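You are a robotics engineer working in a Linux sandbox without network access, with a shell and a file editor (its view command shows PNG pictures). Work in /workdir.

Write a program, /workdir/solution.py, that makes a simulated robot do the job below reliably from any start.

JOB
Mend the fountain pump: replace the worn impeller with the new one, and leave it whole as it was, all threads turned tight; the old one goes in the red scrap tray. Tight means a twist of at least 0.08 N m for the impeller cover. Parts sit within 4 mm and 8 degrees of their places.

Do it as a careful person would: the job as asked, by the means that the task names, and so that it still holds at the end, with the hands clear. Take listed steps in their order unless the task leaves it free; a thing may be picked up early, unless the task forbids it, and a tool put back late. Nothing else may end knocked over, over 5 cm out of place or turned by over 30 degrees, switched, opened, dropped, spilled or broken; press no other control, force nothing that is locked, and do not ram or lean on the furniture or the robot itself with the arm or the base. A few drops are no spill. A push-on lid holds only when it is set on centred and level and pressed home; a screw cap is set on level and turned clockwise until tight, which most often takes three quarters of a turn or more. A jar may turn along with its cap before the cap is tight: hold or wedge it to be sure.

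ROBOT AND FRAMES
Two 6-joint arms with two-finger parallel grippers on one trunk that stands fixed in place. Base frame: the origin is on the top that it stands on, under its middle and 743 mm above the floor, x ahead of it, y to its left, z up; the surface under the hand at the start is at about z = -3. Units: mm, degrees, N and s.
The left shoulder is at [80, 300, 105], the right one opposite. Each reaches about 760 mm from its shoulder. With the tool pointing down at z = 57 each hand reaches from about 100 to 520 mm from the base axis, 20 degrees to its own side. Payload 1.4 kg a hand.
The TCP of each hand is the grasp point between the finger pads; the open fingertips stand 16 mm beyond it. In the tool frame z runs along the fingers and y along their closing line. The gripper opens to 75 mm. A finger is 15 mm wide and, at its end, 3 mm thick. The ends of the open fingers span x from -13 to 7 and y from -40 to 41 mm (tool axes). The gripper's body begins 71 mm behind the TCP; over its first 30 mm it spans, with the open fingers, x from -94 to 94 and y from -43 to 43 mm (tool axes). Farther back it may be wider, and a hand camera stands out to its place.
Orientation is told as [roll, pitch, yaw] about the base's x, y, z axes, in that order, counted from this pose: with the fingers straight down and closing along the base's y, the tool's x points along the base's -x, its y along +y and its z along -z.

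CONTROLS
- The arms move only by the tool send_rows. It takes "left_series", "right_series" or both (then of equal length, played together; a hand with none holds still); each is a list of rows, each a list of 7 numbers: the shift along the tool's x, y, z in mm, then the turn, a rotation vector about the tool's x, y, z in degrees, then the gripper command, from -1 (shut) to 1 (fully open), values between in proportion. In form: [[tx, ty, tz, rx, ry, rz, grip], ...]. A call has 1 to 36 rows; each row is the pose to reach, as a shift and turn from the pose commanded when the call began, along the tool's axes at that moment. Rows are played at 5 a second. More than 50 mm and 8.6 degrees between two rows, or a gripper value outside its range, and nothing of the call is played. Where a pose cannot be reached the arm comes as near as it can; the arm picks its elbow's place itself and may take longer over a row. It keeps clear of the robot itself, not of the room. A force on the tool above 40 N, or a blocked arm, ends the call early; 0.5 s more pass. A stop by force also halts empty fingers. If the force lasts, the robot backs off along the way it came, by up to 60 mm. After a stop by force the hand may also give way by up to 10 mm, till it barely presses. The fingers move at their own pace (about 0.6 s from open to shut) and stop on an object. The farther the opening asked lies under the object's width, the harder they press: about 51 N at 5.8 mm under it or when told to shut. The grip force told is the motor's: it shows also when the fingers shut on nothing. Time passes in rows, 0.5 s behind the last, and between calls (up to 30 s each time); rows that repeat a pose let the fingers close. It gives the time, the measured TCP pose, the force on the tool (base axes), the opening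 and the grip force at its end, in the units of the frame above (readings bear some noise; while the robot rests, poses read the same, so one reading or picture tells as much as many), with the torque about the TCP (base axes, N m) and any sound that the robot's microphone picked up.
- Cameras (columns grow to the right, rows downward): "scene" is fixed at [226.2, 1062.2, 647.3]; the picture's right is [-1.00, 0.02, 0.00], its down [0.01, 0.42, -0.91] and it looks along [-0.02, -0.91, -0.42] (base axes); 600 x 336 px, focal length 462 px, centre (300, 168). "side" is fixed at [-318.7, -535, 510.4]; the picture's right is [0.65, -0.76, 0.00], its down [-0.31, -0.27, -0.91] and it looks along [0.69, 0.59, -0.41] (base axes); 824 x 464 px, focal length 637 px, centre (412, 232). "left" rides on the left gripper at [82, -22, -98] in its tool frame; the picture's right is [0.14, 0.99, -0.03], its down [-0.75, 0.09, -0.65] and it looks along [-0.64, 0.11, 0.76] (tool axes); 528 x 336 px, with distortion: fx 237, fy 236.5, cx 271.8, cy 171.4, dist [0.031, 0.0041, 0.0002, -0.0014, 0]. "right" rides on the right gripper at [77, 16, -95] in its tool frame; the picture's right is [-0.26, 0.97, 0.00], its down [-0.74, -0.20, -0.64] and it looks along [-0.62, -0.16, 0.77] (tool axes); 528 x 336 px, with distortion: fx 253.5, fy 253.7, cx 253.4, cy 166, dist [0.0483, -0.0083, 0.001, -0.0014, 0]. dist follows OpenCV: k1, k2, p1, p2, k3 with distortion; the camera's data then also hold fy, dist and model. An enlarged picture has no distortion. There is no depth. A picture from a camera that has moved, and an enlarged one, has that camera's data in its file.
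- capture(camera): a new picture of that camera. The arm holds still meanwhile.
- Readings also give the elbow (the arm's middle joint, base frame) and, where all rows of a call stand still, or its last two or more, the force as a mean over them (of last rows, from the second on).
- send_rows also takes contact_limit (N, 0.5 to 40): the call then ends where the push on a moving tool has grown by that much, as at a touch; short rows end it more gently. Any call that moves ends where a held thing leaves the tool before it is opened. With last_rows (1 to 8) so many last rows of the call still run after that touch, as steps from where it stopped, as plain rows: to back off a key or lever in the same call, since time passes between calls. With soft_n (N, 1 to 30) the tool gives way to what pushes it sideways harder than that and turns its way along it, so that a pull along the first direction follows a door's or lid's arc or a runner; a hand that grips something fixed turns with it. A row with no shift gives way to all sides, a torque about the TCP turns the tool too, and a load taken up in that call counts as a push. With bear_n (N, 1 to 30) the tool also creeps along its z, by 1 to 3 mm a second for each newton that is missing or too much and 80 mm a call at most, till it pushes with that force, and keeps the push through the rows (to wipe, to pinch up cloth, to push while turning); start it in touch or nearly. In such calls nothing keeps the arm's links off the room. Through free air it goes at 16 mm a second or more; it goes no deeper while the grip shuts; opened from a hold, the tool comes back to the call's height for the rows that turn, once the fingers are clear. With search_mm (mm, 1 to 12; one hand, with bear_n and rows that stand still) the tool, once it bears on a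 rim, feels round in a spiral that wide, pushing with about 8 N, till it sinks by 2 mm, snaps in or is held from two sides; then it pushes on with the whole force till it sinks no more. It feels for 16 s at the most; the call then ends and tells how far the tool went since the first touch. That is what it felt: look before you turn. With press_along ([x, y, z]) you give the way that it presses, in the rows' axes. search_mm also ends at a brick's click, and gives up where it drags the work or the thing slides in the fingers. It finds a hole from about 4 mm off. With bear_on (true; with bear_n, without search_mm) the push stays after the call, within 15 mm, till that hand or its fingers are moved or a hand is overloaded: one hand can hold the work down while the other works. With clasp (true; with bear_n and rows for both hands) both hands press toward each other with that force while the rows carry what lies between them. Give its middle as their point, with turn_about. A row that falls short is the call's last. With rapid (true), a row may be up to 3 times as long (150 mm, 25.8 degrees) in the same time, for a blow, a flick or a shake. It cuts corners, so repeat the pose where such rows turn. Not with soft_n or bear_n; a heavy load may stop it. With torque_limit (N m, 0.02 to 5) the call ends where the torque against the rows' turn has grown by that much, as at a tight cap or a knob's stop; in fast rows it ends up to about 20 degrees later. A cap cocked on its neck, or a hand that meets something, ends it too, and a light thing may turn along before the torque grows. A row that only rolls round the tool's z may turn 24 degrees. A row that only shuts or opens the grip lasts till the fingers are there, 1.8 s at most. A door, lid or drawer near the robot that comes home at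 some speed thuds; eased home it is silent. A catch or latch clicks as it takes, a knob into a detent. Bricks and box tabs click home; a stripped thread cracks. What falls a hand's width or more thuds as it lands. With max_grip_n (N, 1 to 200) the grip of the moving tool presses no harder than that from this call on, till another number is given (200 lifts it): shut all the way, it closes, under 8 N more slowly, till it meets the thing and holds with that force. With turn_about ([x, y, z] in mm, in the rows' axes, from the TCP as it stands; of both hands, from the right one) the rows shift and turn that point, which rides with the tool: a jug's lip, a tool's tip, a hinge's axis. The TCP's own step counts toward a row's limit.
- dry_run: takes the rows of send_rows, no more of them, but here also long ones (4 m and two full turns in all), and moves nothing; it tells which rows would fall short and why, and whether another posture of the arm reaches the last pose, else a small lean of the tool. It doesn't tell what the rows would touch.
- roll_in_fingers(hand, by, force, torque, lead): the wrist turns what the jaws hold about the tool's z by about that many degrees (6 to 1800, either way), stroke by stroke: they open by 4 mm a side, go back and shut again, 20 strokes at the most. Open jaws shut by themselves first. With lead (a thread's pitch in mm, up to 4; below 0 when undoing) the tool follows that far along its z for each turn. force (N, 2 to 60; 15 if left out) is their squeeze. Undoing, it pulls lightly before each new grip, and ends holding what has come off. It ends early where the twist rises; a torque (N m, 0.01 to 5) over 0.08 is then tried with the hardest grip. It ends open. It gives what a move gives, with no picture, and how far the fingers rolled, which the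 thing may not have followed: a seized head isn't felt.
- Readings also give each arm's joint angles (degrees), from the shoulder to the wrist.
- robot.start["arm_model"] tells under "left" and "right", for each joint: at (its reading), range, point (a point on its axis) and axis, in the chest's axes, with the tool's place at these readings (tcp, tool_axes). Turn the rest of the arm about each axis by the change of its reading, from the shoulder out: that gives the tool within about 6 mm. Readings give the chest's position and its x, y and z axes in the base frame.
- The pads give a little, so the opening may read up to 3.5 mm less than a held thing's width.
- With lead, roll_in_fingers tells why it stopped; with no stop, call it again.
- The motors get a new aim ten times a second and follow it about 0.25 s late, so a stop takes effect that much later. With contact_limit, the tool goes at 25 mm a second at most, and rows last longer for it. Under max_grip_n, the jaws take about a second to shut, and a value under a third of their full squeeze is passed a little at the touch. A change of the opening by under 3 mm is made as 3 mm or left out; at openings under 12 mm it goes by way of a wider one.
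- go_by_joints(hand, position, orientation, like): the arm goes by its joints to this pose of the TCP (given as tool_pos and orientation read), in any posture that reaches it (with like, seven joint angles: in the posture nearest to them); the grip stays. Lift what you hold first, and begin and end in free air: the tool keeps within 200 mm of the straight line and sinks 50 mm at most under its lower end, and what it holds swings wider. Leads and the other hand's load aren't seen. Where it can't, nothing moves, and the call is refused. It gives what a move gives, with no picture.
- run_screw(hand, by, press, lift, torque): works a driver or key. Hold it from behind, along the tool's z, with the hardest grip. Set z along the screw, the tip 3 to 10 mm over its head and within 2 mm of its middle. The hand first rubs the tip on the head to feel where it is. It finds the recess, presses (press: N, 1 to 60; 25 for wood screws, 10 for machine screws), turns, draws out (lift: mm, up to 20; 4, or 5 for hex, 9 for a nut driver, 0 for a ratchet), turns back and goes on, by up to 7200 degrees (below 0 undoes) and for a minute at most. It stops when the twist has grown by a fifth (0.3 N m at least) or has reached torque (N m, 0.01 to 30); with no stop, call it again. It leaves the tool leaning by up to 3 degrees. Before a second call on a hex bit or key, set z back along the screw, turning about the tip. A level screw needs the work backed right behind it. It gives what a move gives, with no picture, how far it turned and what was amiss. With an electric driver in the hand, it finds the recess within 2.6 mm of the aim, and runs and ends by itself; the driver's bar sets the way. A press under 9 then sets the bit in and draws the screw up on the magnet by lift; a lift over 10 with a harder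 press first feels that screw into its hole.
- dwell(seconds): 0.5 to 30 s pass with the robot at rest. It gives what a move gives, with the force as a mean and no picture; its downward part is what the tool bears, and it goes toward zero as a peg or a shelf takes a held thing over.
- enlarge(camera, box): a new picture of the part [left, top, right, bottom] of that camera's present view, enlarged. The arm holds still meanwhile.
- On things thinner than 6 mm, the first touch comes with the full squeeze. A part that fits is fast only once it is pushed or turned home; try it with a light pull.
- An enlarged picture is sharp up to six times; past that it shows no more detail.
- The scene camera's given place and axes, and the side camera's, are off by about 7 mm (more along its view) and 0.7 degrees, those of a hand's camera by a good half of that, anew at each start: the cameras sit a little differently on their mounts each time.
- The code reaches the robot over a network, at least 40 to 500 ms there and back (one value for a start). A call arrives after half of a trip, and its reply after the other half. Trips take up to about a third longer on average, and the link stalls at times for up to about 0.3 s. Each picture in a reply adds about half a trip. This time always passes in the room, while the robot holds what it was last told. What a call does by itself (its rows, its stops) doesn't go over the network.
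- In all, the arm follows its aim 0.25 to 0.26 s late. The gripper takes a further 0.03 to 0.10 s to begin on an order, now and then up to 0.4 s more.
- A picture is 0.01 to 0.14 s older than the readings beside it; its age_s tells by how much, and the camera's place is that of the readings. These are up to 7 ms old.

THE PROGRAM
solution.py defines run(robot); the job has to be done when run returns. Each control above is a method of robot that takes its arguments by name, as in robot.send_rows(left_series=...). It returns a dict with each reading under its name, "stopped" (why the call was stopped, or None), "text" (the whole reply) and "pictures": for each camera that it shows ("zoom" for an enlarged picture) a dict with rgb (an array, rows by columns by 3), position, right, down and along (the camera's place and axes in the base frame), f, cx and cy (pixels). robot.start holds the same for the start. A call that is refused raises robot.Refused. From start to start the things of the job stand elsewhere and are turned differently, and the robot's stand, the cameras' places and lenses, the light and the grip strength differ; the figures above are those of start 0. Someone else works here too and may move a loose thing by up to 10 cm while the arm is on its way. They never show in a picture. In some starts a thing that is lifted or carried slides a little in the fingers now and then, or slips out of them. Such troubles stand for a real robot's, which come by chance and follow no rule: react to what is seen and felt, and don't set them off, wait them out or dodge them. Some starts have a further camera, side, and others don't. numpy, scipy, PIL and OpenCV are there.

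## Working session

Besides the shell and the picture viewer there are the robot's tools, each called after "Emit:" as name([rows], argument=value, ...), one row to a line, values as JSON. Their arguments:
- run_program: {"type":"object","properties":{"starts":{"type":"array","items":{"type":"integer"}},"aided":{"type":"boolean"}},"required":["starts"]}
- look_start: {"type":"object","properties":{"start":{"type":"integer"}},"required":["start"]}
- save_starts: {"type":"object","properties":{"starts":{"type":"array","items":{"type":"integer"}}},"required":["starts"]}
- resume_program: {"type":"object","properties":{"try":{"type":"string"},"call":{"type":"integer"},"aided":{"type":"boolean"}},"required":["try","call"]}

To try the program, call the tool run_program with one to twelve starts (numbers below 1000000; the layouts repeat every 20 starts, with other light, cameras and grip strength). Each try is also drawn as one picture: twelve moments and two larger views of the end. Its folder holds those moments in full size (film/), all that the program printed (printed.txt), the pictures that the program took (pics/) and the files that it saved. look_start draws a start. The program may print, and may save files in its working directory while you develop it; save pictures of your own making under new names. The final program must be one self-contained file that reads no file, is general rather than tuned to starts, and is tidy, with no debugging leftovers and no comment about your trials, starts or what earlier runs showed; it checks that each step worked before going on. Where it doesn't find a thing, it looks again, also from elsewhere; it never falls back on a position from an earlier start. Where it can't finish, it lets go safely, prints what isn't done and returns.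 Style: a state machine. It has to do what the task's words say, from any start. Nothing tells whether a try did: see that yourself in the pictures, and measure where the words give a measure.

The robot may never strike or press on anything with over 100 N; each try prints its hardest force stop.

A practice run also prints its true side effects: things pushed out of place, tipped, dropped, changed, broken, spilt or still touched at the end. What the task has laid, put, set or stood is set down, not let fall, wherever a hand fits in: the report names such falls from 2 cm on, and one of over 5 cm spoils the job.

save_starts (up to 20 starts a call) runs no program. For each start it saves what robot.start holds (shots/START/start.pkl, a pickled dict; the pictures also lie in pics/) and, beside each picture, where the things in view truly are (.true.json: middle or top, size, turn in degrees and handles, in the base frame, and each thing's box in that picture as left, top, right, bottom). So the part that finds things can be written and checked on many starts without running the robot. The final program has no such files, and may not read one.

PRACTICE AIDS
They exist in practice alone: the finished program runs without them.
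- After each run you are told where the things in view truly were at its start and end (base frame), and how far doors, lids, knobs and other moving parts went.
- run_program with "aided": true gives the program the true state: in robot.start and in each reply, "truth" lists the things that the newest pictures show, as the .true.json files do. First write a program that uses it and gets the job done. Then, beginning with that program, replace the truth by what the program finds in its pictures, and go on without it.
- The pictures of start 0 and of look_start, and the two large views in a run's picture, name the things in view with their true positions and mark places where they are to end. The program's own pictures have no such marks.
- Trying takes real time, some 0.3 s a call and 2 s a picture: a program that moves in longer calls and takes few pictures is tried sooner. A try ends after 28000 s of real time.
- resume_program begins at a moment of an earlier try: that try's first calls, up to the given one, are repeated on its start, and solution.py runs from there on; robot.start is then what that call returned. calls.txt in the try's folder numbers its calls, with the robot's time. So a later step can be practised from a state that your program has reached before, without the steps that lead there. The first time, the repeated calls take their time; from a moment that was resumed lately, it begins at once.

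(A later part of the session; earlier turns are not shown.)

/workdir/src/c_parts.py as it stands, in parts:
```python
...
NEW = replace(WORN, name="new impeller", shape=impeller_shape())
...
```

Emit:
run_program(starts=[0,1,2,3,4,5,6,9,10,11,12,19], aided=true)

```text
start 0: the program ran to its end; ended at 762 s after 494 calls; force stops 0; side effects: none; picture: runs/019_start0/film.png
truly, at the start (base frame, mm): new impeller middle [268.0, 194.0, 22.0], turned 147.0 degrees; foam ring middle [240.0, 30.0, 111.0], turned -91.0 degrees; impeller cover middle [240.0, 30.0, 92.0], turned -91.0 degrees; strainer cage middle [240.0, 30.0, 98.0], turned -91.0 degrees; scrap tray middle [264.0, -245.0, 11.0], turned -106.0 degrees; pump leaflet middle [541.0, 85.0, 130.0], turned -89.0 degrees; pump motor middle [240.0, -6.0, 45.0], turned -91.0 degrees
truly, at the end (base frame, mm): new impeller middle [240.0, 31.0, 54.0], turned 94.0 degrees; foam ring middle [241.0, 31.0, 111.0], turned -161.0 degrees; impeller cover middle [240.0, 31.0, 92.0], turned -162.0 degrees; strainer cage middle [240.0, 31.0, 98.0], turned -91.0 degrees; worn impeller middle [263.0, -240.0, 26.0], turned 174.0 degrees; red scrap tray top [264.0, -245.0, 1.0], turned -106.0 degrees; scrap tray middle [264.0, -245.0, 11.0], turned -106.0 degrees; pump motor middle [241.0, -4.0, 45.0], turned -89.0 degrees; pump leaflet middle [541.0, 85.0, 130.0], turned -89.0 degrees
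The pump is mended.

start 1: the program ran to its end; ended at 1538 s after 565 calls; force stops 0; side effects: none; picture: runs/019_start1/film.png
truly, at the start (base frame, mm): new impeller middle [253.0, 265.0, 22.0], turned 5.0 degrees; foam ring middle [266.0, -62.0, 111.0], turned -86.0 degrees; impeller cover middle [266.0, -62.0, 92.0], turned -86.0 degrees; strainer cage middle [266.0, -62.0, 98.0], turned -86.0 degrees; red scrap tray top [275.0, -361.0, 1.0], turned -95.0 degrees; scrap tray middle [275.0, -361.0, 11.0], turned -95.0 degrees; pump motor middle [268.0, -98.0, 45.0], turned -86.0 degrees; pump leaflet middle [554.0, 24.0, 130.0], turned -108.0 degrees
truly, at the end (base frame, mm): new impeller middle [253.0, 265.0, 22.0], turned 5.0 degrees; shaft bushing middle [281.0, 136.0, 3.0], turned -61.0 degrees; foam ring middle [299.0, -235.0, 45.0], turned 171.0 degrees; impeller cover middle [298.0, -234.0, 25.0], turned 171.0 degrees; strainer cage middle [159.0, 56.0, 31.0], turned -60.0 degrees; worn impeller middle [277.0, -366.0, 26.0], turned -107.0 degrees; red scrap tray top [275.0, -361.0, 1.0], turned -95.0 degrees; scrap tray middle [275.0, -361.0, 11.0], turned -95.0 degrees; pump motor middle [268.0, -97.0, 45.0], turned -86.0 degrees; pump leaflet middle [554.0, 24.0, 130.0], turned -108.0 degrees
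locate: the new impeller cannot be made out
locate: the new impeller cannot be made out
locate: the new impeller cannot be made out
locate: the new impeller cannot be made out
locate: the new impeller cannot be made out
grip: the new impeller is no longer where it was
grip: the new impeller is no longer where it was
locate: the right hand has no view of the new impeller
locate: the right hand has no view of the new impeller
locate: the right hand has no view of the new impeller
locate: the right hand has no view of the new impeller
Not done: fit the new impeller, fit the shaft bush, fit the impeller cover, fit the strainer cage.

start 2: the program ran to its end; ended at 1609 s after 723 calls; force stops 0; side effects: none; picture: runs/019_start2/film.png
truly, at the start (base frame, mm): new impeller middle [231.0, 218.0, 22.0], turned -69.0 degrees; foam ring middle [337.0, 92.0, 111.0], turned -105.0 degrees; impeller cover middle [337.0, 92.0, 91.0], turned -105.0 degrees; strainer cage middle [337.0, 92.0, 97.0], turned -105.0 degrees; scrap tray middle [301.0, -212.0, 11.0], turned -106.0 degrees; pump leaflet middle [549.0, 91.0, 129.0], turned -86.0 degrees; pump motor middle [328.0, 58.0, 45.0], turned -105.0 degrees
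truly, at the end (base frame, mm): new impeller middle [336.0, 93.0, 54.0], turned -69.0 degrees; foam ring middle [336.0, 93.0, 111.0], turned -170.0 degrees; impeller cover middle [336.0, 93.0, 91.0], turned -174.0 degrees; strainer cage middle [336.0, 93.0, 97.0], turned -105.0 degrees; worn impeller middle [300.0, -212.0, 26.0], turned 167.0 degrees; scrap tray middle [301.0, -212.0, 11.0], turned -106.0 degrees; pump motor middle [327.0, 58.0, 45.0], turned -105.0 degrees; pump leaflet middle [549.0, 91.0, 129.0], turned -86.0 degrees
grip: the worn impeller is no longer where it was
locate: the new impeller cannot be made out
locate: the new impeller cannot be made out
The pump is mended.

start 3: the program ran to its end; ended at 1631 s after 700 calls; force stops 0; side effects: none; picture: runs/019_start3/film.png
truly, at the start (base frame, mm): new impeller middle [302.0, 209.0, 19.0], turned -76.0 degrees; foam ring middle [285.0, 37.0, 108.0], turned -81.0 degrees; impeller cover middle [285.0, 37.0, 89.0], turned -81.0 degrees; strainer cage middle [285.0, 37.0, 95.0], turned -81.0 degrees; scrap tray middle [299.0, -237.0, 8.0], turned -80.0 degrees; pump leaflet middle [577.0, 182.0, 127.0], turned -110.0 degrees; pump motor middle [290.0, 2.0, 43.0], turned -81.0 degrees
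truly, at the end (base frame, mm): new impeller middle [303.0, 209.0, 19.0], turned -75.0 degrees; foam ring middle [283.0, 36.0, 108.0], turned -149.0 degrees; impeller cover middle [283.0, 36.0, 89.0], turned -150.0 degrees; strainer cage middle [283.0, 36.0, 95.0], turned -81.0 degrees; scrap tray middle [299.0, -237.0, 8.0], turned -80.0 degrees; pump motor middle [289.0, 1.0, 43.0], turned -80.0 degrees; pump leaflet middle [577.0, 182.0, 127.0], turned -110.0 degrees
grip: the new impeller is no longer where it was
locate: the new impeller cannot be made out
grip: the new impeller is no longer where it was
The pump is mended.

start 4: the program ran to its end; ended at 657 s after 272 calls; force stops 0; side effects: none; picture: runs/019_start4/film.png
truly, at the start (base frame, mm): new impeller middle [252.0, 349.0, 20.0], turned -149.0 degrees; foam ring middle [278.0, 79.0, 109.0], turned -94.0 degrees; impeller cover middle [278.0, 79.0, 90.0], turned -94.0 degrees; strainer cage middle [278.0, 79.0, 96.0], turned -94.0 degrees; red scrap tray top [271.0, -234.0, -1.0], turned -98.0 degrees; scrap tray middle [271.0, -234.0, 9.0], turned -98.0 degrees; pump leaflet middle [587.0, 169.0, 127.0], turned -102.0 degrees; pump motor middle [275.0, 44.0, 43.0], turned -94.0 degrees
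truly, at the end (base frame, mm): new impeller middle [252.0, 349.0, 20.0], turned -149.0 degrees; foam ring middle [312.0, 388.0, 43.0], turned -97.0 degrees; impeller cover middle [312.0, 388.0, 23.0], turned -97.0 degrees; strainer cage middle [310.0, 240.0, 29.0], turned -63.0 degrees; worn impeller middle [277.0, 79.0, 52.0], turned -94.0 degrees; red scrap tray top [271.0, -234.0, -1.0], turned -98.0 degrees; scrap tray middle [271.0, -234.0, 9.0], turned -98.0 degrees; pump motor middle [275.0, 44.0, 43.0], turned -94.0 degrees; pump leaflet middle [587.0, 169.0, 127.0], turned -102.0 degrees
locate: neither hand can get at the worn impeller
locate: neither hand can get at the worn impeller
locate: neither hand can get at the worn impeller
locate: neither hand can get at the worn impeller
locate: neither hand can get at the worn impeller
locate: neither hand can get at the worn impeller
locate: neither hand can get at the worn impeller
locate: neither hand can get at the worn impeller
locate: neither hand can get at the worn impeller
locate: neither hand can get at the worn impeller
locate: neither hand can get at the worn impeller
Not done: scrap the worn impeller, fit the new impeller, fit the shaft bush, fit the impeller cover, fit the strainer cage.

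start 5: the program ran to its end; ended at 895 s after 515 calls; force stops 0; side effects: none; picture: runs/019_start5/film.png
truly, at the start (base frame, mm): new impeller middle [358.0, 193.0, 21.0], turned -110.0 degrees; strainer cage middle [303.0, 78.0, 97.0], turned -85.0 degrees; red scrap tray top [306.0, -238.0, 0.0], turned -82.0 degrees; scrap tray middle [306.0, -238.0, 10.0], turned -82.0 degrees; pump leaflet middle [615.0, 122.0, 129.0], turned -77.0 degrees; pump motor middle [306.0, 42.0, 44.0], turned -85.0 degrees
truly, at the end (base frame, mm): new impeller middle [303.0, 78.0, 53.0], turned -133.0 degrees; foam ring middle [303.0, 78.0, 110.0], turned -149.0 degrees; impeller cover middle [303.0, 78.0, 91.0], turned -148.0 degrees; strainer cage middle [303.0, 78.0, 97.0], turned -76.0 degrees; worn impeller middle [305.0, -240.0, 25.0], turned -78.0 degrees; red scrap tray top [306.0, -238.0, 0.0], turned -82.0 degrees; scrap tray middle [306.0, -238.0, 10.0], turned -82.0 degrees; pump motor middle [306.0, 43.0, 44.0], turned -85.0 degrees; pump leaflet middle [615.0, 122.0, 129.0], turned -77.0 degrees
The pump is mended.

start 6: the program ran to its end; ended at 353 s after 195 calls; force stops 0; side effects: pump cover is still touched; picture: runs/019_start6/film.png
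truly, at the start (base frame, mm): new impeller middle [118.0, 95.0, 21.0], turned -32.0 degrees; foam ring middle [229.0, -26.0, 110.0], turned -93.0 degrees; impeller cover middle [229.0, -26.0, 91.0], turned -93.0 degrees; strainer cage middle [229.0, -26.0, 97.0], turned -93.0 degrees; scrap tray middle [208.0, -336.0, 10.0], turned -77.0 degrees; pump leaflet middle [488.0, 45.0, 129.0], turned -101.0 degrees; pump motor middle [227.0, -62.0, 45.0], turned -93.0 degrees
truly, at the end (base frame, mm): new impeller middle [118.0, 95.0, 21.0], turned -32.0 degrees; shaft bushing middle [231.0, -27.0, 85.0], turned -91.0 degrees; foam ring middle [251.0, -310.0, 231.0], turned 139.0 degrees; impeller cover middle [253.0, -310.0, 211.0], turned 139.0 degrees; strainer cage middle [297.0, -210.0, 31.0], turned -131.0 degrees; worn impeller middle [231.0, -27.0, 53.0], turned -91.0 degrees; scrap tray middle [208.0, -336.0, 10.0], turned -77.0 degrees; pump motor middle [230.0, -63.0, 45.0], turned -91.0 degrees; pump leaflet middle [488.0, 45.0, 129.0], turned -101.0 degrees
put_aside: there is no bare place for the impeller cover
put_aside: there is no bare place for the impeller cover
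put_aside: there is no bare place for the impeller cover
put_aside: there is no bare place for the impeller cover
put_aside: there is no bare place for the impeller cover
put_aside: there is no bare place for the impeller cover
put_aside: there is no bare place for the impeller cover
put_aside: there is no bare place for the impeller cover
put_aside: there is no bare place for the impeller cover
put_aside: there is no bare place for the impeller cover
put_aside: there is no bare place for the impeller cover
Not done: take off the impeller cover, take off the shaft bush, scrap the worn impeller, fit the new impeller, fit the shaft bush, fit the impeller cover, fit the strainer cage.

start 9: the program ran to its end; ended at 491 s after 230 calls; force stops 0; side effects: none; picture: runs/019_start9/film.png
truly, at the start (base frame, mm): new impeller middle [162.0, 90.0, 25.0], turned 37.0 degrees; foam ring middle [303.0, 156.0, 114.0], turned -95.0 degrees; impeller cover middle [303.0, 156.0, 95.0], turned -95.0 degrees; strainer cage middle [303.0, 156.0, 101.0], turned -95.0 degrees; red scrap tray top [289.0, -100.0, 4.0], turned -89.0 degrees; pump leaflet middle [598.0, 271.0, 132.0], turned -99.0 degrees; pump motor middle [300.0, 121.0, 48.0], turned -95.0 degrees; scrap tray middle [289.0, -100.0, 14.0], turned -89.0 degrees
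truly, at the end (base frame, mm): new impeller middle [162.0, 90.0, 25.0], turned 37.0 degrees; shaft bushing middle [304.0, 157.0, 88.0], turned -94.0 degrees; foam ring middle [157.0, 16.0, 48.0], turned 155.0 degrees; impeller cover middle [157.0, 17.0, 28.0], turned 155.0 degrees; strainer cage middle [292.0, 322.0, 34.0], turned -56.0 degrees; worn impeller middle [304.0, 157.0, 57.0], turned -94.0 degrees; red scrap tray top [289.0, -100.0, 4.0], turned -89.0 degrees; pump motor middle [301.0, 122.0, 48.0], turned -94.0 degrees; scrap tray middle [289.0, -100.0, 14.0], turned -89.0 degrees; pump leaflet middle [598.0, 271.0, 132.0], turned -99.0 degrees
locate: neither hand can get at the shaft bush
locate: neither hand can get at the shaft bush
locate: neither hand can get at the shaft bush
locate: neither hand can get at the shaft bush
locate: neither hand can get at the shaft bush
locate: neither hand can get at the shaft bush
locate: neither hand can get at the shaft bush
locate: neither hand can get at the shaft bush
locate: neither hand can get at the shaft bush
locate: neither hand can get at the shaft bush
locate: neither hand can get at the shaft bush
Not done: take off the shaft bush, scrap the worn impeller, fit the new impeller, fit the shaft bush, fit the impeller cover, fit the strainer cage.

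start 10: the program ran to its end; ended at 1101 s after 387 calls; force stops 0; side effects: none; picture: runs/019_start10/film.png
truly, at the start (base frame, mm): new impeller middle [299.0, -70.0, 20.0], turned -138.0 degrees; strainer cage middle [274.0, 73.0, 96.0], turned -78.0 degrees; red scrap tray top [295.0, -181.0, -1.0], turned -76.0 degrees; scrap tray middle [295.0, -181.0, 9.0], turned -76.0 degrees; pump motor middle [281.0, 39.0, 44.0], turned -78.0 degrees; pump leaflet middle [584.0, 24.0, 128.0], turned -79.0 degrees
truly, at the end (base frame, mm): new impeller middle [299.0, -70.0, 20.0], turned -138.0 degrees; shaft bushing middle [154.0, -51.0, 2.0], turned -106.0 degrees; foam ring middle [306.0, 383.0, 43.0], turned -82.0 degrees; impeller cover middle [306.0, 383.0, 24.0], turned -82.0 degrees; strainer cage middle [305.0, 233.0, 30.0], turned -47.0 degrees; worn impeller middle [295.0, -183.0, 24.0], turned -65.0 degrees; red scrap tray top [295.0, -181.0, -1.0], turned -76.0 degrees; scrap tray middle [295.0, -181.0, 9.0], turned -76.0 degrees; pump motor middle [281.0, 38.0, 44.0], turned -78.0 degrees; pump leaflet middle [584.0, 24.0, 128.0], turned -79.0 degrees
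pick_up_fallen: the new impeller is no longer where it was
pick_up_fallen: the new impeller is no longer where it was
pick_up_fallen: the new impeller is no longer where it was
pick_up_fallen: the new impeller is no longer where it was
pick_up_fallen: the new impeller is no longer where it was
pick_up_fallen: the new impeller is no longer where it was
pick_up_fallen: the new impeller is no longer where it was
pick_up_fallen: the new impeller is no longer where it was
locate: the new impeller cannot be made out
pick_up_fallen: the new impeller is no longer where it was
pick_up_fallen: the new impeller is no longer where it was
Not done: fit the new impeller, fit the shaft bush, fit the impeller cover, fit the strainer cage.

start 11: the program ran to its end; ended at 838 s after 502 calls; force stops 0; side effects: none; picture: runs/019_start11/film.png
truly, at the start (base frame, mm): new impeller middle [235.0, 189.0, 25.0], turned -120.0 degrees; foam ring middle [311.0, 72.0, 114.0], turned -92.0 degrees; impeller cover middle [311.0, 72.0, 95.0], turned -92.0 degrees; strainer cage middle [311.0, 72.0, 101.0], turned -92.0 degrees; red scrap tray top [359.0, -189.0, 4.0], turned -87.0 degrees; scrap tray middle [359.0, -189.0, 14.0], turned -87.0 degrees; pump leaflet middle [595.0, 156.0, 133.0], turned -94.0 degrees; pump motor middle [310.0, 36.0, 48.0], turned -92.0 degrees
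truly, at the end (base frame, mm): new impeller middle [310.0, 72.0, 57.0], turned -133.0 degrees; foam ring middle [309.0, 72.0, 114.0], turned -160.0 degrees; impeller cover middle [310.0, 72.0, 95.0], turned -161.0 degrees; strainer cage middle [310.0, 72.0, 101.0], turned -92.0 degrees; worn impeller middle [359.0, -190.0, 29.0], turned -71.0 degrees; red scrap tray top [359.0, -189.0, 4.0], turned -87.0 degrees; scrap tray middle [359.0, -189.0, 14.0], turned -87.0 degrees; pump motor middle [310.0, 36.0, 48.0], turned -90.0 degrees; pump leaflet middle [595.0, 156.0, 133.0], turned -94.0 degrees
The pump is mended.

start 12: the program ran to its end; ended at 3194 s after 840 calls; force stops 0; side effects: none; picture: runs/019_start12/film.png
truly, at the start (base frame, mm): new impeller middle [433.0, 155.0, 22.0], turned -67.0 degrees; foam ring middle [320.0, 144.0, 111.0], turned -95.0 degrees; strainer cage middle [320.0, 144.0, 98.0], turned -95.0 degrees; red scrap tray top [306.0, -149.0, 1.0], turned -92.0 degrees; scrap tray middle [306.0, -149.0, 11.0], turned -92.0 degrees; pump motor middle [317.0, 108.0, 45.0], turned -95.0 degrees; pump leaflet middle [660.0, 211.0, 130.0], turned -101.0 degrees
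truly, at the end (base frame, mm): new impeller middle [433.0, 155.0, 22.0], turned -67.0 degrees; shaft bushing middle [144.0, 116.0, 3.0], turned -129.0 degrees; foam ring middle [165.0, -5.0, 45.0], turned 156.0 degrees; impeller cover middle [165.0, -5.0, 25.0], turned 157.0 degrees; strainer cage middle [295.0, 303.0, 31.0], turned -63.0 degrees; worn impeller middle [308.0, -148.0, 26.0], turned -150.0 degrees; red scrap tray top [306.0, -149.0, 1.0], turned -92.0 degrees; scrap tray middle [306.0, -149.0, 11.0], turned -92.0 degrees; pump motor middle [317.0, 108.0, 45.0], turned -95.0 degrees; pump leaflet middle [660.0, 211.0, 130.0], turned -101.0 degrees
locate: the new impeller cannot be made out
locate: the new impeller cannot be made out
pick_up_fallen: the new impeller is no longer where it was
locate: the new impeller cannot be made out
pick_up_fallen: the new impeller is no longer where it was
locate: the new impeller cannot be made out
locate: the new impeller cannot be made out
pick_up_fallen: the new impeller is no longer where it was
pick_up_fallen: the new impeller is no longer where it was
pick_up_fallen: the new impeller is no longer where it was
pick_up_fallen: the new impeller is no longer where it was
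Not done: fit the new impeller, fit the shaft bush, fit the impeller cover, fit the strainer cage.

start 19: the program ran to its end; ended at 972 s after 523 calls; force stops 0; side effects: none; picture: runs/019_start19/film.png
truly, at the start (base frame, mm): new impeller middle [220.0, 137.0, 20.0], turned 12.0 degrees; foam ring middle [232.0, -48.0, 109.0], turned -81.0 degrees; strainer cage middle [232.0, -48.0, 96.0], turned -81.0 degrees; scrap tray middle [263.0, -363.0, 9.0], turned -105.0 degrees; pump motor middle [237.0, -83.0, 43.0], turned -81.0 degrees; pump leaflet middle [493.0, 9.0, 127.0], turned -78.0 degrees
truly, at the end (base frame, mm): new impeller middle [232.0, -48.0, 52.0], turned -33.0 degrees; foam ring middle [232.0, -48.0, 109.0], turned -148.0 degrees; impeller cover middle [232.0, -48.0, 90.0], turned -149.0 degrees; strainer cage middle [232.0, -48.0, 96.0], turned -81.0 degrees; worn impeller middle [266.0, -358.0, 24.0], turned -107.0 degrees; scrap tray middle [263.0, -363.0, 9.0], turned -105.0 degrees; pump motor middle [237.0, -83.0, 43.0], turned -81.0 degrees; pump leaflet middle [493.0, 9.0, 127.0], turned -78.0 degrees
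The pump is mended.
```

```bash
cd /workdir
for s in 0 1 2 3 5 10 11 12 19; do echo "== $s"; sed -n '1,/STATE locate/p' runs/019_start$s/log.txt | grep -E '_new q' | awk '{print $1,$5,$7,$8,$9,$10}' | sort -s -k1,1n -k2,2nr | awk '$1!=p{printf "%s | ",$0} {p=$1}' | cut -c1-330; echo; done; sed -n '/STATE locate new/,$p' runs/019_start3/log.txt | grep -v '^~' | sed -E 's/ +/ /g' | awk '$1!=p{print} {p=$1}' | head -14 | cut -c1-110
```

```text
== 0
48 0.26 [198.63 -43.19 77.5 ] | 49 0.71 [266.94 191.2 -3.14] d | 

== 1
49 0.21 [243.43 -39.45 76.05] d | 50 0.27 [234.02 -66.3 77.21] d | 51 0.36 [164.46 -79.54 75.73] d | 

== 2
46 0.33 [322.94 123.04 76.01] d | 

== 3
49 0.31 [295.17 61.13 75.48] d | 50 0.26 [277.79 -31.21 75.72] d | 51 0.27 [272.2 -23.85 116.77] d | 52 0.26 [243.56 -39.99 76.13] d | 57 0.23 [305.55 -84.46 75.02] d | 58 0.35 [267.24 -58.91 77.5 ] | 

== 5
49 0.3 [324.22 98.73 75.86] d | 50 0.25 [321.73 100.33 78.28] d | 51 0.7 [362.83 184.07 -1.98] d | 

== 10
47 0.28 [228.29 20.24 76.98] d | 48 0.24 [308.51 -58.59 75.72] d | 49 0.31 [287.01 87.55 75.32] d | 50 0.3 [228.45 20.03 76.59] d | 54 0.21 [258.91 -12.37 77.74] d | 55 0.25 [258.81 35.67 64.89] d | 56 0.24 [266.59 29.69 66.83] d | 57 0.15 [286.79 31.5 66.47] d | 61 0.25 [236.84 81.13 76.45] d | 62 0.0 [329.87 172.17 10.79] d | 

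== 11
48 0.27 [298.47 84.46 116.42] d | 49 0.27 [281.7 98.46 68.21] d | 50 0.22 [258.69 -7.17 75.85] d | 51 0.24 [354.36 89.68 49.56] d | 55 0.71 [227.43 175.61 -3.64] d | 

== 12
45 0.32 [301.03 183.9 76.25] d | 46 0.28 [292.87 189.07 115.82] d | 47 0.23 [306.2 68.26 75.55] d | 51 0.27 [301.8 126.27 67.28] d | 52 0.27 [280.87 71.79 76.62] d | 54 0.39 [295.29 71.62 76.49] d | 

== 19
49 0.29 [362.9 244.09 10.8 ] | 52 0.29 [201.85 -21.83 112.44] d | 56 0.25 [172.57 -56.32 116.72] d | 57 0.25 [ 238.12 -131.29 115.07] | 58 0.61 [198.64 133.7 -3.32] d | 

 217 STATE locate new impeller t 446.4 cpu 119
 219 fit f219_103_new q 0.14 at [278.31 -54.88 77.74] d [11.07 4.03 0.25] tilt [ 34.48 -45.72]
 222 fit f222_104_new q 0.18 at [275.35 31.81 34.16] d [-1.42 3.71 2.16] tilt [0.48 1.23]
 223 fit f223_105_new q 0.24 at [271.96 32.42 44.5 ] d [-4.81 4.33 6.5 ] tilt [-1.41 1.25]
 224 fit f224_106_new q 0.26 at [270.68 34.04 48.97] d [-6.1 5.94 4.97] tilt [-0.72 0.3 ]
 225 fit f225_107_new q 0.18 at [272.72 28.94 47.65] d [-4.05 0.85 -2.35] tilt [-0.25 0.18]
 226 fit f226_108_new q 0.19 at [271.04 33.05 57.46] d [-5.74 4.96 1.46] tilt [-0.03 -0.12]
 227 fit f227_109_new q 0.15 at [275.08 30.39 63.09] d [-1.7 2.3 1.09] tilt [ 0.05 -1.06]
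 228 fit f228_110_new q 0.16 at [276.1 29.75 67.6 ] d [-0.67 1.66 -0.4 ] tilt [-2.93 2.02]
 229 fit f229_111_new q 0.16 at [281.04 25.32 73.75] d [ 4.27 -2.77 -0.25] tilt [1.11 1.71]
 230 fit f230_112_new q 0.14 at [276.2 30.76 82.36] d [-0.58 2.67 2.36] tilt [1.56 1.83]
 231 fit f231_113_new q 0.13 at [279.69 29.74 82.82] d [ 2.92 1.64 -3.18] tilt [-2.21 0.7 ]
 232 fit f232_114_new q 0.11 at [274.27 30.58 92.01] d [-2.5 2.49 0.01] tilt [-2.76 1.54]
 236 fit f236_115_new q 0.0 at [291.69 -29.74 76.79] d [ 3.23 -6.46 0. ] tilt [ 37.92 -42.85]
```

```bash
cd /workdir && wc -l src/*.py && cat src/a_head.py src/b_shape.py src/c_parts.py
```

```text
  108 src/a_head.py
   64 src/b_shape.py
  118 src/c_parts.py
  243 src/d_view.py
  212 src/e_arm.py
   64 src/f_eye.py
   90 src/g_bench.py
  437 src/h_hand.py
  294 src/i_job.py
 1630 total
"""Replace the worn impeller of the fountain pump.

The pump is a stack on one upright shaft: impeller, bush, screw cover (which
carries the foam ring) and push-on strainer cage.  The arms are soft and lie
off their readings, so each part, and each part in the fingers, is measured in
the hand's own camera by fitting a model of its edges.  Units: mm and degrees.
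"""
from contextlib import suppress
from dataclasses import dataclass, field, replace
from functools import cached_property
from itertools import product

import cv2
import numpy as np
from scipy.optimize import least_squares
from scipy.spatial import ConvexHull
from scipy.spatial.transform import Rotation

# ---------------------------------------------------------------- geometry

UP = np.array([0.0, 0.0, 1.0])
FINGERS_DOWN = np.diag([-1.0, 1.0, -1.0])


def norm(v):
    return np.linalg.norm(v, axis=-1)


def unit(v):
    return v / norm(v)[..., None]


def turn(vector):
    """The rotation matrix of a rotation vector."""
    return cv2.Rodrigues(np.radians(np.asarray(vector, float)))[0]


def turn_vector(matrix):
    return Rotation.from_matrix(matrix).as_rotvec(degrees=True)


def angle_between(a, b):
    return np.degrees(np.arctan2(norm(np.cross(a, b)), a @ b))


def swing(a, b):
    """The shortest rotation that takes direction a to direction b."""
    axis = np.cross(a, b)
    return turn(axis / max(norm(axis), 1e-12) * angle_between(a, b))


def heading(v):
    return np.degrees(np.arctan2(v[1], v[0]))


def wrap(angle, period=360):
    return (angle + period / 2) % period - period / 2


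def spaced(points, gap, count):
    """The first few points that keep a gap from one another."""
    kept = []
    for point in points:
        if len(kept) < count and all(norm(point - other) > gap for other in kept):
            kept.append(point)
    return kept


@dataclass
class Pose:
    p: np.ndarray
    R: np.ndarray = field(default_factory=lambda: np.eye(3))

    def __post_init__(self):
        self.p = np.asarray(self.p, float)

    def __matmul__(self, other):
        return Pose(self.at(other.p), self.R @ other.R)

    @property
    def axis(self):
        return self.R[:, 2]

    @property
    def tilt(self):
        return angle_between(self.axis, UP)

    @property
    def upright(self):
        return self.tilt < 15

    @property
    def inverse(self):
        return Pose(-self.R.T @ self.p, self.R.T)

    def at(self, points):
        return np.asarray(points, float) @ self.R.T + self.p

    def shifted(self, shift):
        return Pose(self.p + shift, self.R)

    def raised(self, height):
        return self.shifted(height * self.axis)

    def turned(self, rotation, about):
        return Pose(about + rotation @ (self.p - about), rotation @ self.R)


# ------------------------------------------------------------- edge models

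class Shape:
    """The edges of a thing, in its own frame with z along its axis.

    rings: (radius, z) circles; drums: (radius, z0, z1) solid cylinders;
    lines: pairs of points; blocks: corners of convex solids that hide edges;
    paint: a colour's name and the drum that has that colour.
    """

    def __init__(self, width, rings=(), drums=(), lines=(), blocks=(), paint=None, period=0):
        self.width, self.rings, self.drums, self.lines = width, rings, drums, list(lines)
        self.paint, self.period = paint, period
        self.blocks = [np.unique(ConvexHull(b).equations.round(6), axis=0) for b in blocks]

    def hides(self, points, eye, margin=-0.15):
        """Which of the points lie behind a solid, seen from the eye."""
        sight = eye - points + 1e-9
        hidden = np.zeros(len(points), bool)
        flat, run = points[:, :2], sight[:, :2]
        nearest = -(flat * run).sum(1) / (run ** 2).sum(1)
        for radius, z0, z1 in self.drums:
            ends = (np.array([[z0 - margin], [z1 + margin]]) - points[:, 2]) / sight[:, 2]
            enter, leave = np.maximum(ends.min(0), 0), np.minimum(ends.max(0), 1)
            passing = norm(flat + np.clip(nearest, enter, leave)[:, None] * run)
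            hidden |= (leave > enter) & (passing < radius + margin)
        for planes in self.blocks:
            rate = sight @ planes[:, :3].T
            crossing = (margin - points @ planes[:, :3].T - planes[:, 3]) / rate
            hidden |= np.where(rate < 0, crossing, 0).max(1) < np.where(rate > 0, crossing, 1).min(1)
        return hidden

    def outline(self, eye, step):
        """Points on the edges that the eye sees, their tangents and edge numbers."""
        points, tangents, lines = [], [], []
        for radius, z in self.rings:
            a = np.linspace(0, 2 * np.pi, max(8, int(2 * np.pi * radius / step)), endpoint=False)
            points.append(np.c_[radius * np.cos(a), radius * np.sin(a), np.full_like(a, z)])
            tangents.append(np.c_[-np.sin(a), np.cos(a), 0 * a])
        for radius, z0, z1 in self.drums:
            half = np.arccos(min(1, radius / (norm(eye[:2]) + 1e-9)))
            for a in np.arctan2(eye[1], eye[0]) + np.array([half, -half]):
                x, y = radius * np.cos(a), radius * np.sin(a)
                lines.append(((x, y, z0), (x, y, z1)))
        for start, end in np.array(lines + self.lines, float):
            count = max(1, round(norm(end - start) / step))
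            points.append(start + (np.arange(count)[:, None] + 0.5) / count * (end - start))
            tangents.append(np.tile(unit(end - start), (count, 1)))
        numbers = np.repeat(np.arange(len(points)), [len(p) for p in points])
        points, tangents = np.vstack(points), np.vstack(tangents)
        seen = ~self.hides(points, eye)
        return points[seen], tangents[seen], numbers[seen]

    def paint_points(self):
        radius, z0, z1 = self.paint[1]
        a = np.arange(16) * np.pi / 8
        z = np.where(np.arange(16) % 2, 0.8 * z0 + 0.2 * z1, z1)
        return np.c_[0.8 * radius * np.cos(a), 0.8 * radius * np.sin(a), z]


def box_corners(xs, ys, zs):
    return np.array([(x, y, z) for x in xs for y in ys for z in zs], float)


# ------------------------------------------------------------------- parts

DECK = 66           # height of the pump's top over the table
SHAFT_TOP = 27      # height of the shaft's point over the deck
LEAD = 3            # pitch of the cover's thread
TRAY_FLOOR = 4      # height of the tray's floor over the table
NOZZLE = np.array([87, 0, 29.7])    # top of the outlet, in the pump's frame
TIP = np.array([1.0, 0.0, 16.0])    # between the fingertips, in the tool's frame


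def finger_edges(opening):
    lines, blocks = [], []
    for side in (1, -1):
        a, b, c, d, e, f, g, h = [(x, side * (opening / 2 + y), z) for x, y, z in (
            (6.5, 0, 16), (-4.5, 0, 16), (6.5, 3.2, 15), (6.5, 6.5, -6),
            (-23.3, 0, -6), (6.5, 0, -6), (-23.3, 6.5, -6), (-4.5, 3.2, 15))]
        lines += [(a, b), (b, e), (c, d), (a, c)]
        blocks.append([a, b, c, d, e, f, g, h])
    return Shape(30, lines=lines, blocks=blocks)


def finger_corners(opening):
    return [np.array([(x, side * (opening / 2 + y), z)
                      for z, back, thick in ((16, -4.5, 3), (-6, -24, 7), (-52, -94, 18), (-70, -94, 22))
                      for x in (6.5, back) for y in (0, thick)]) for side in (1, -1)]


def impeller_shape():
    """Its last 24 edges are those of the six vanes, four to a vane."""
    lines, blocks = [], []
    for angle in range(0, 360, 60):
        vane = Pose(np.zeros(3), turn(UP * angle))
        for y in (0.96, -0.96):
            lines += [vane.at([(5, y, 50), (16.5, y, 50)]), vane.at([(16.5, y, 38), (16.5, y, 50)])]
        blocks.append(vane.at(box_corners((0, 16.5), (-0.96, 0.96), (38, 50))))
    return Shape(33, rings=[(10.56, 0), (16.55, 35.5), (16.55, 38), (1.95, 50)],
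                 drums=[(10.56, 0, 31), (16.55, 35.5, 38)], lines=lines, blocks=blocks, period=60)


def level_edges(x0, x1, y, z, corner=8):
    """The straight parts of a level rectangle with round corners."""
    return ([((x0 + corner, side, z), (x1 - corner, side, z)) for side in (y, -y)]
            + [((x, corner - y, z), (x, y - corner, z)) for x in (x0, x1)])


def motor_shape():
    """Its origin is where the shaft leaves the deck; x points to the nozzle."""
    nozzle = [NOZZLE + 14.5 * turn(UP * angle)[0] for angle in range(0, 361, 30)]
    posts = [((x, y, -55), (x, y, -7)) for x in (-36.8, 108.8) for y in (-39.7, 39.7)]
    return Shape(110, lines=level_edges(-38.3, 110.3, 41, -2.7) + level_edges(-38.3, 110.3, 41, -59.6)
                 + posts + list(zip(nozzle, nozzle[1:])),
                 blocks=[box_corners((-36.8, 108.8), (-39.7, 39.7), (-59.6, -2.7))], period=360)


def tray_shape():
    return Shape(110, lines=level_edges(-65, 65, 50, 28) + level_edges(-62.3, 62.3, 47.3, 28)
                 + level_edges(-65, 65, 50, 1), blocks=[box_corners((-65, 65), (-50, 50), (0, 28))],
                 paint=("red", (50, 28, 28)), period=180)


@dataclass(eq=False)
class Part:
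    name: str
    shape: Shape
    radius: float
    height: float
    hold: float = 0     # height of the fingertips over its foot
    waist: float = 0    # where along its axis it is gripped when it has fallen over
    lying: float = 0    # its tilt when it lies on its side
    squeeze: float = 0  # grip force, N
    seat: float = 0     # height of its foot over the deck when it is fitted
    mouth: float = 0    # height over the deck at which its foot first meets the pump
    push: float = 0     # force that takes it home, N

    def span(self, pose):
        """The heights of its lowest and highest points."""
        heights = [pose.at([0, 0, z])[2] + side * radius * norm(pose.axis[:2])
                   for radius, z in (*self.shape.rings, (0, 0), (0, self.height)) for side in (1, -1)]
        return min(heights), max(heights)

    def footing(self, pose):
        """The point under its waist on the level surface that it would rest on."""
        return np.r_[pose.at([0, 0, self.waist])[:2], self.span(pose)[0]]

    def resting(self, tilt, bearing):
        """Its pose with its footing at the origin and its top tipped toward a bearing."""
        R = turn(UP * bearing) @ turn([0, tilt, 0])
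        return Pose(-self.footing(Pose(np.zeros(3), R)), R)

    def attitudes(self, fallen):
        ends = (0, 180) if fallen and self.height > 2 * self.radius else (0,)
        return [self.resting(tilt, bearing) for tilt, bearing in (
            *product(ends, range(0, self.shape.period or 1, 15)),
            *product([self.lying] * fallen, range(0, 360, 15)))]


CAGE = Part("strainer cage",
            Shape(58, rings=[(29, z) for z in (0, 11.9, 29.8, 36.9, 63.3, 66.8)],
                  drums=[(29, 0, 66.8)], paint=("green", (29, 0, 66.8))),
            radius=29, height=69, hold=37, waist=40, lying=90, squeeze=35, mouth=60, push=30)
COVER = Part("impeller cover",
             Shape(49, rings=[(24.5, 0), (24.5, 32.8), (22.4, 35.8), (22.4, 59.8), (13.7, 59.8)],
                   drums=[(24.5, 0, 32.8), (22.4, 35.8, 59.8)], paint=("blue", (22.4, 35.8, 59.8))),
             radius=24.5, height=60, hold=9, waist=19, lying=90, squeeze=30, mouth=29, push=5)
BUSH = Part("shaft bush",
            Shape(16, rings=[(8, 0), (8, 13), (3.5, 13)], drums=[(8, 0, 13)], paint=("red", (8, 0, 13))),
            radius=8, height=13, hold=4.5, waist=7.5, lying=90, squeeze=25, seat=16, mouth=SHAFT_TOP, push=8)
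WORN = Part("worn impeller", impeller_shape(),
            radius=16.5, height=50, hold=40.5, waist=37, lying=81, squeeze=35, seat=-34, mouth=SHAFT_TOP, push=10)
NEW = replace(WORN, name="new impeller", shape=impeller_shape())
WELL = Part("shaft", Shape(41, rings=[(20.56, 0), (20.56, 3), (18.1, 3), (11.4, -1)], drums=[(1.54, 0, 25.5)]),
            radius=20.5, height=SHAFT_TOP)
MOTOR = Part("pump", motor_shape(), radius=110, height=0)
TRAY = Part("scrap tray", tray_shape(), radius=80, height=28)
PATCH = Part("table", Shape(80, rings=[(radius, 0) for radius in range(4, 41, 6)]), radius=40, height=0)
for _p in (CAGE, COVER, BUSH, WORN, NEW, WELL, MOTOR, TRAY): _p.shape.name = _p.name.split()[0 if _p in (WORN, NEW) else -1]  #DEV
```

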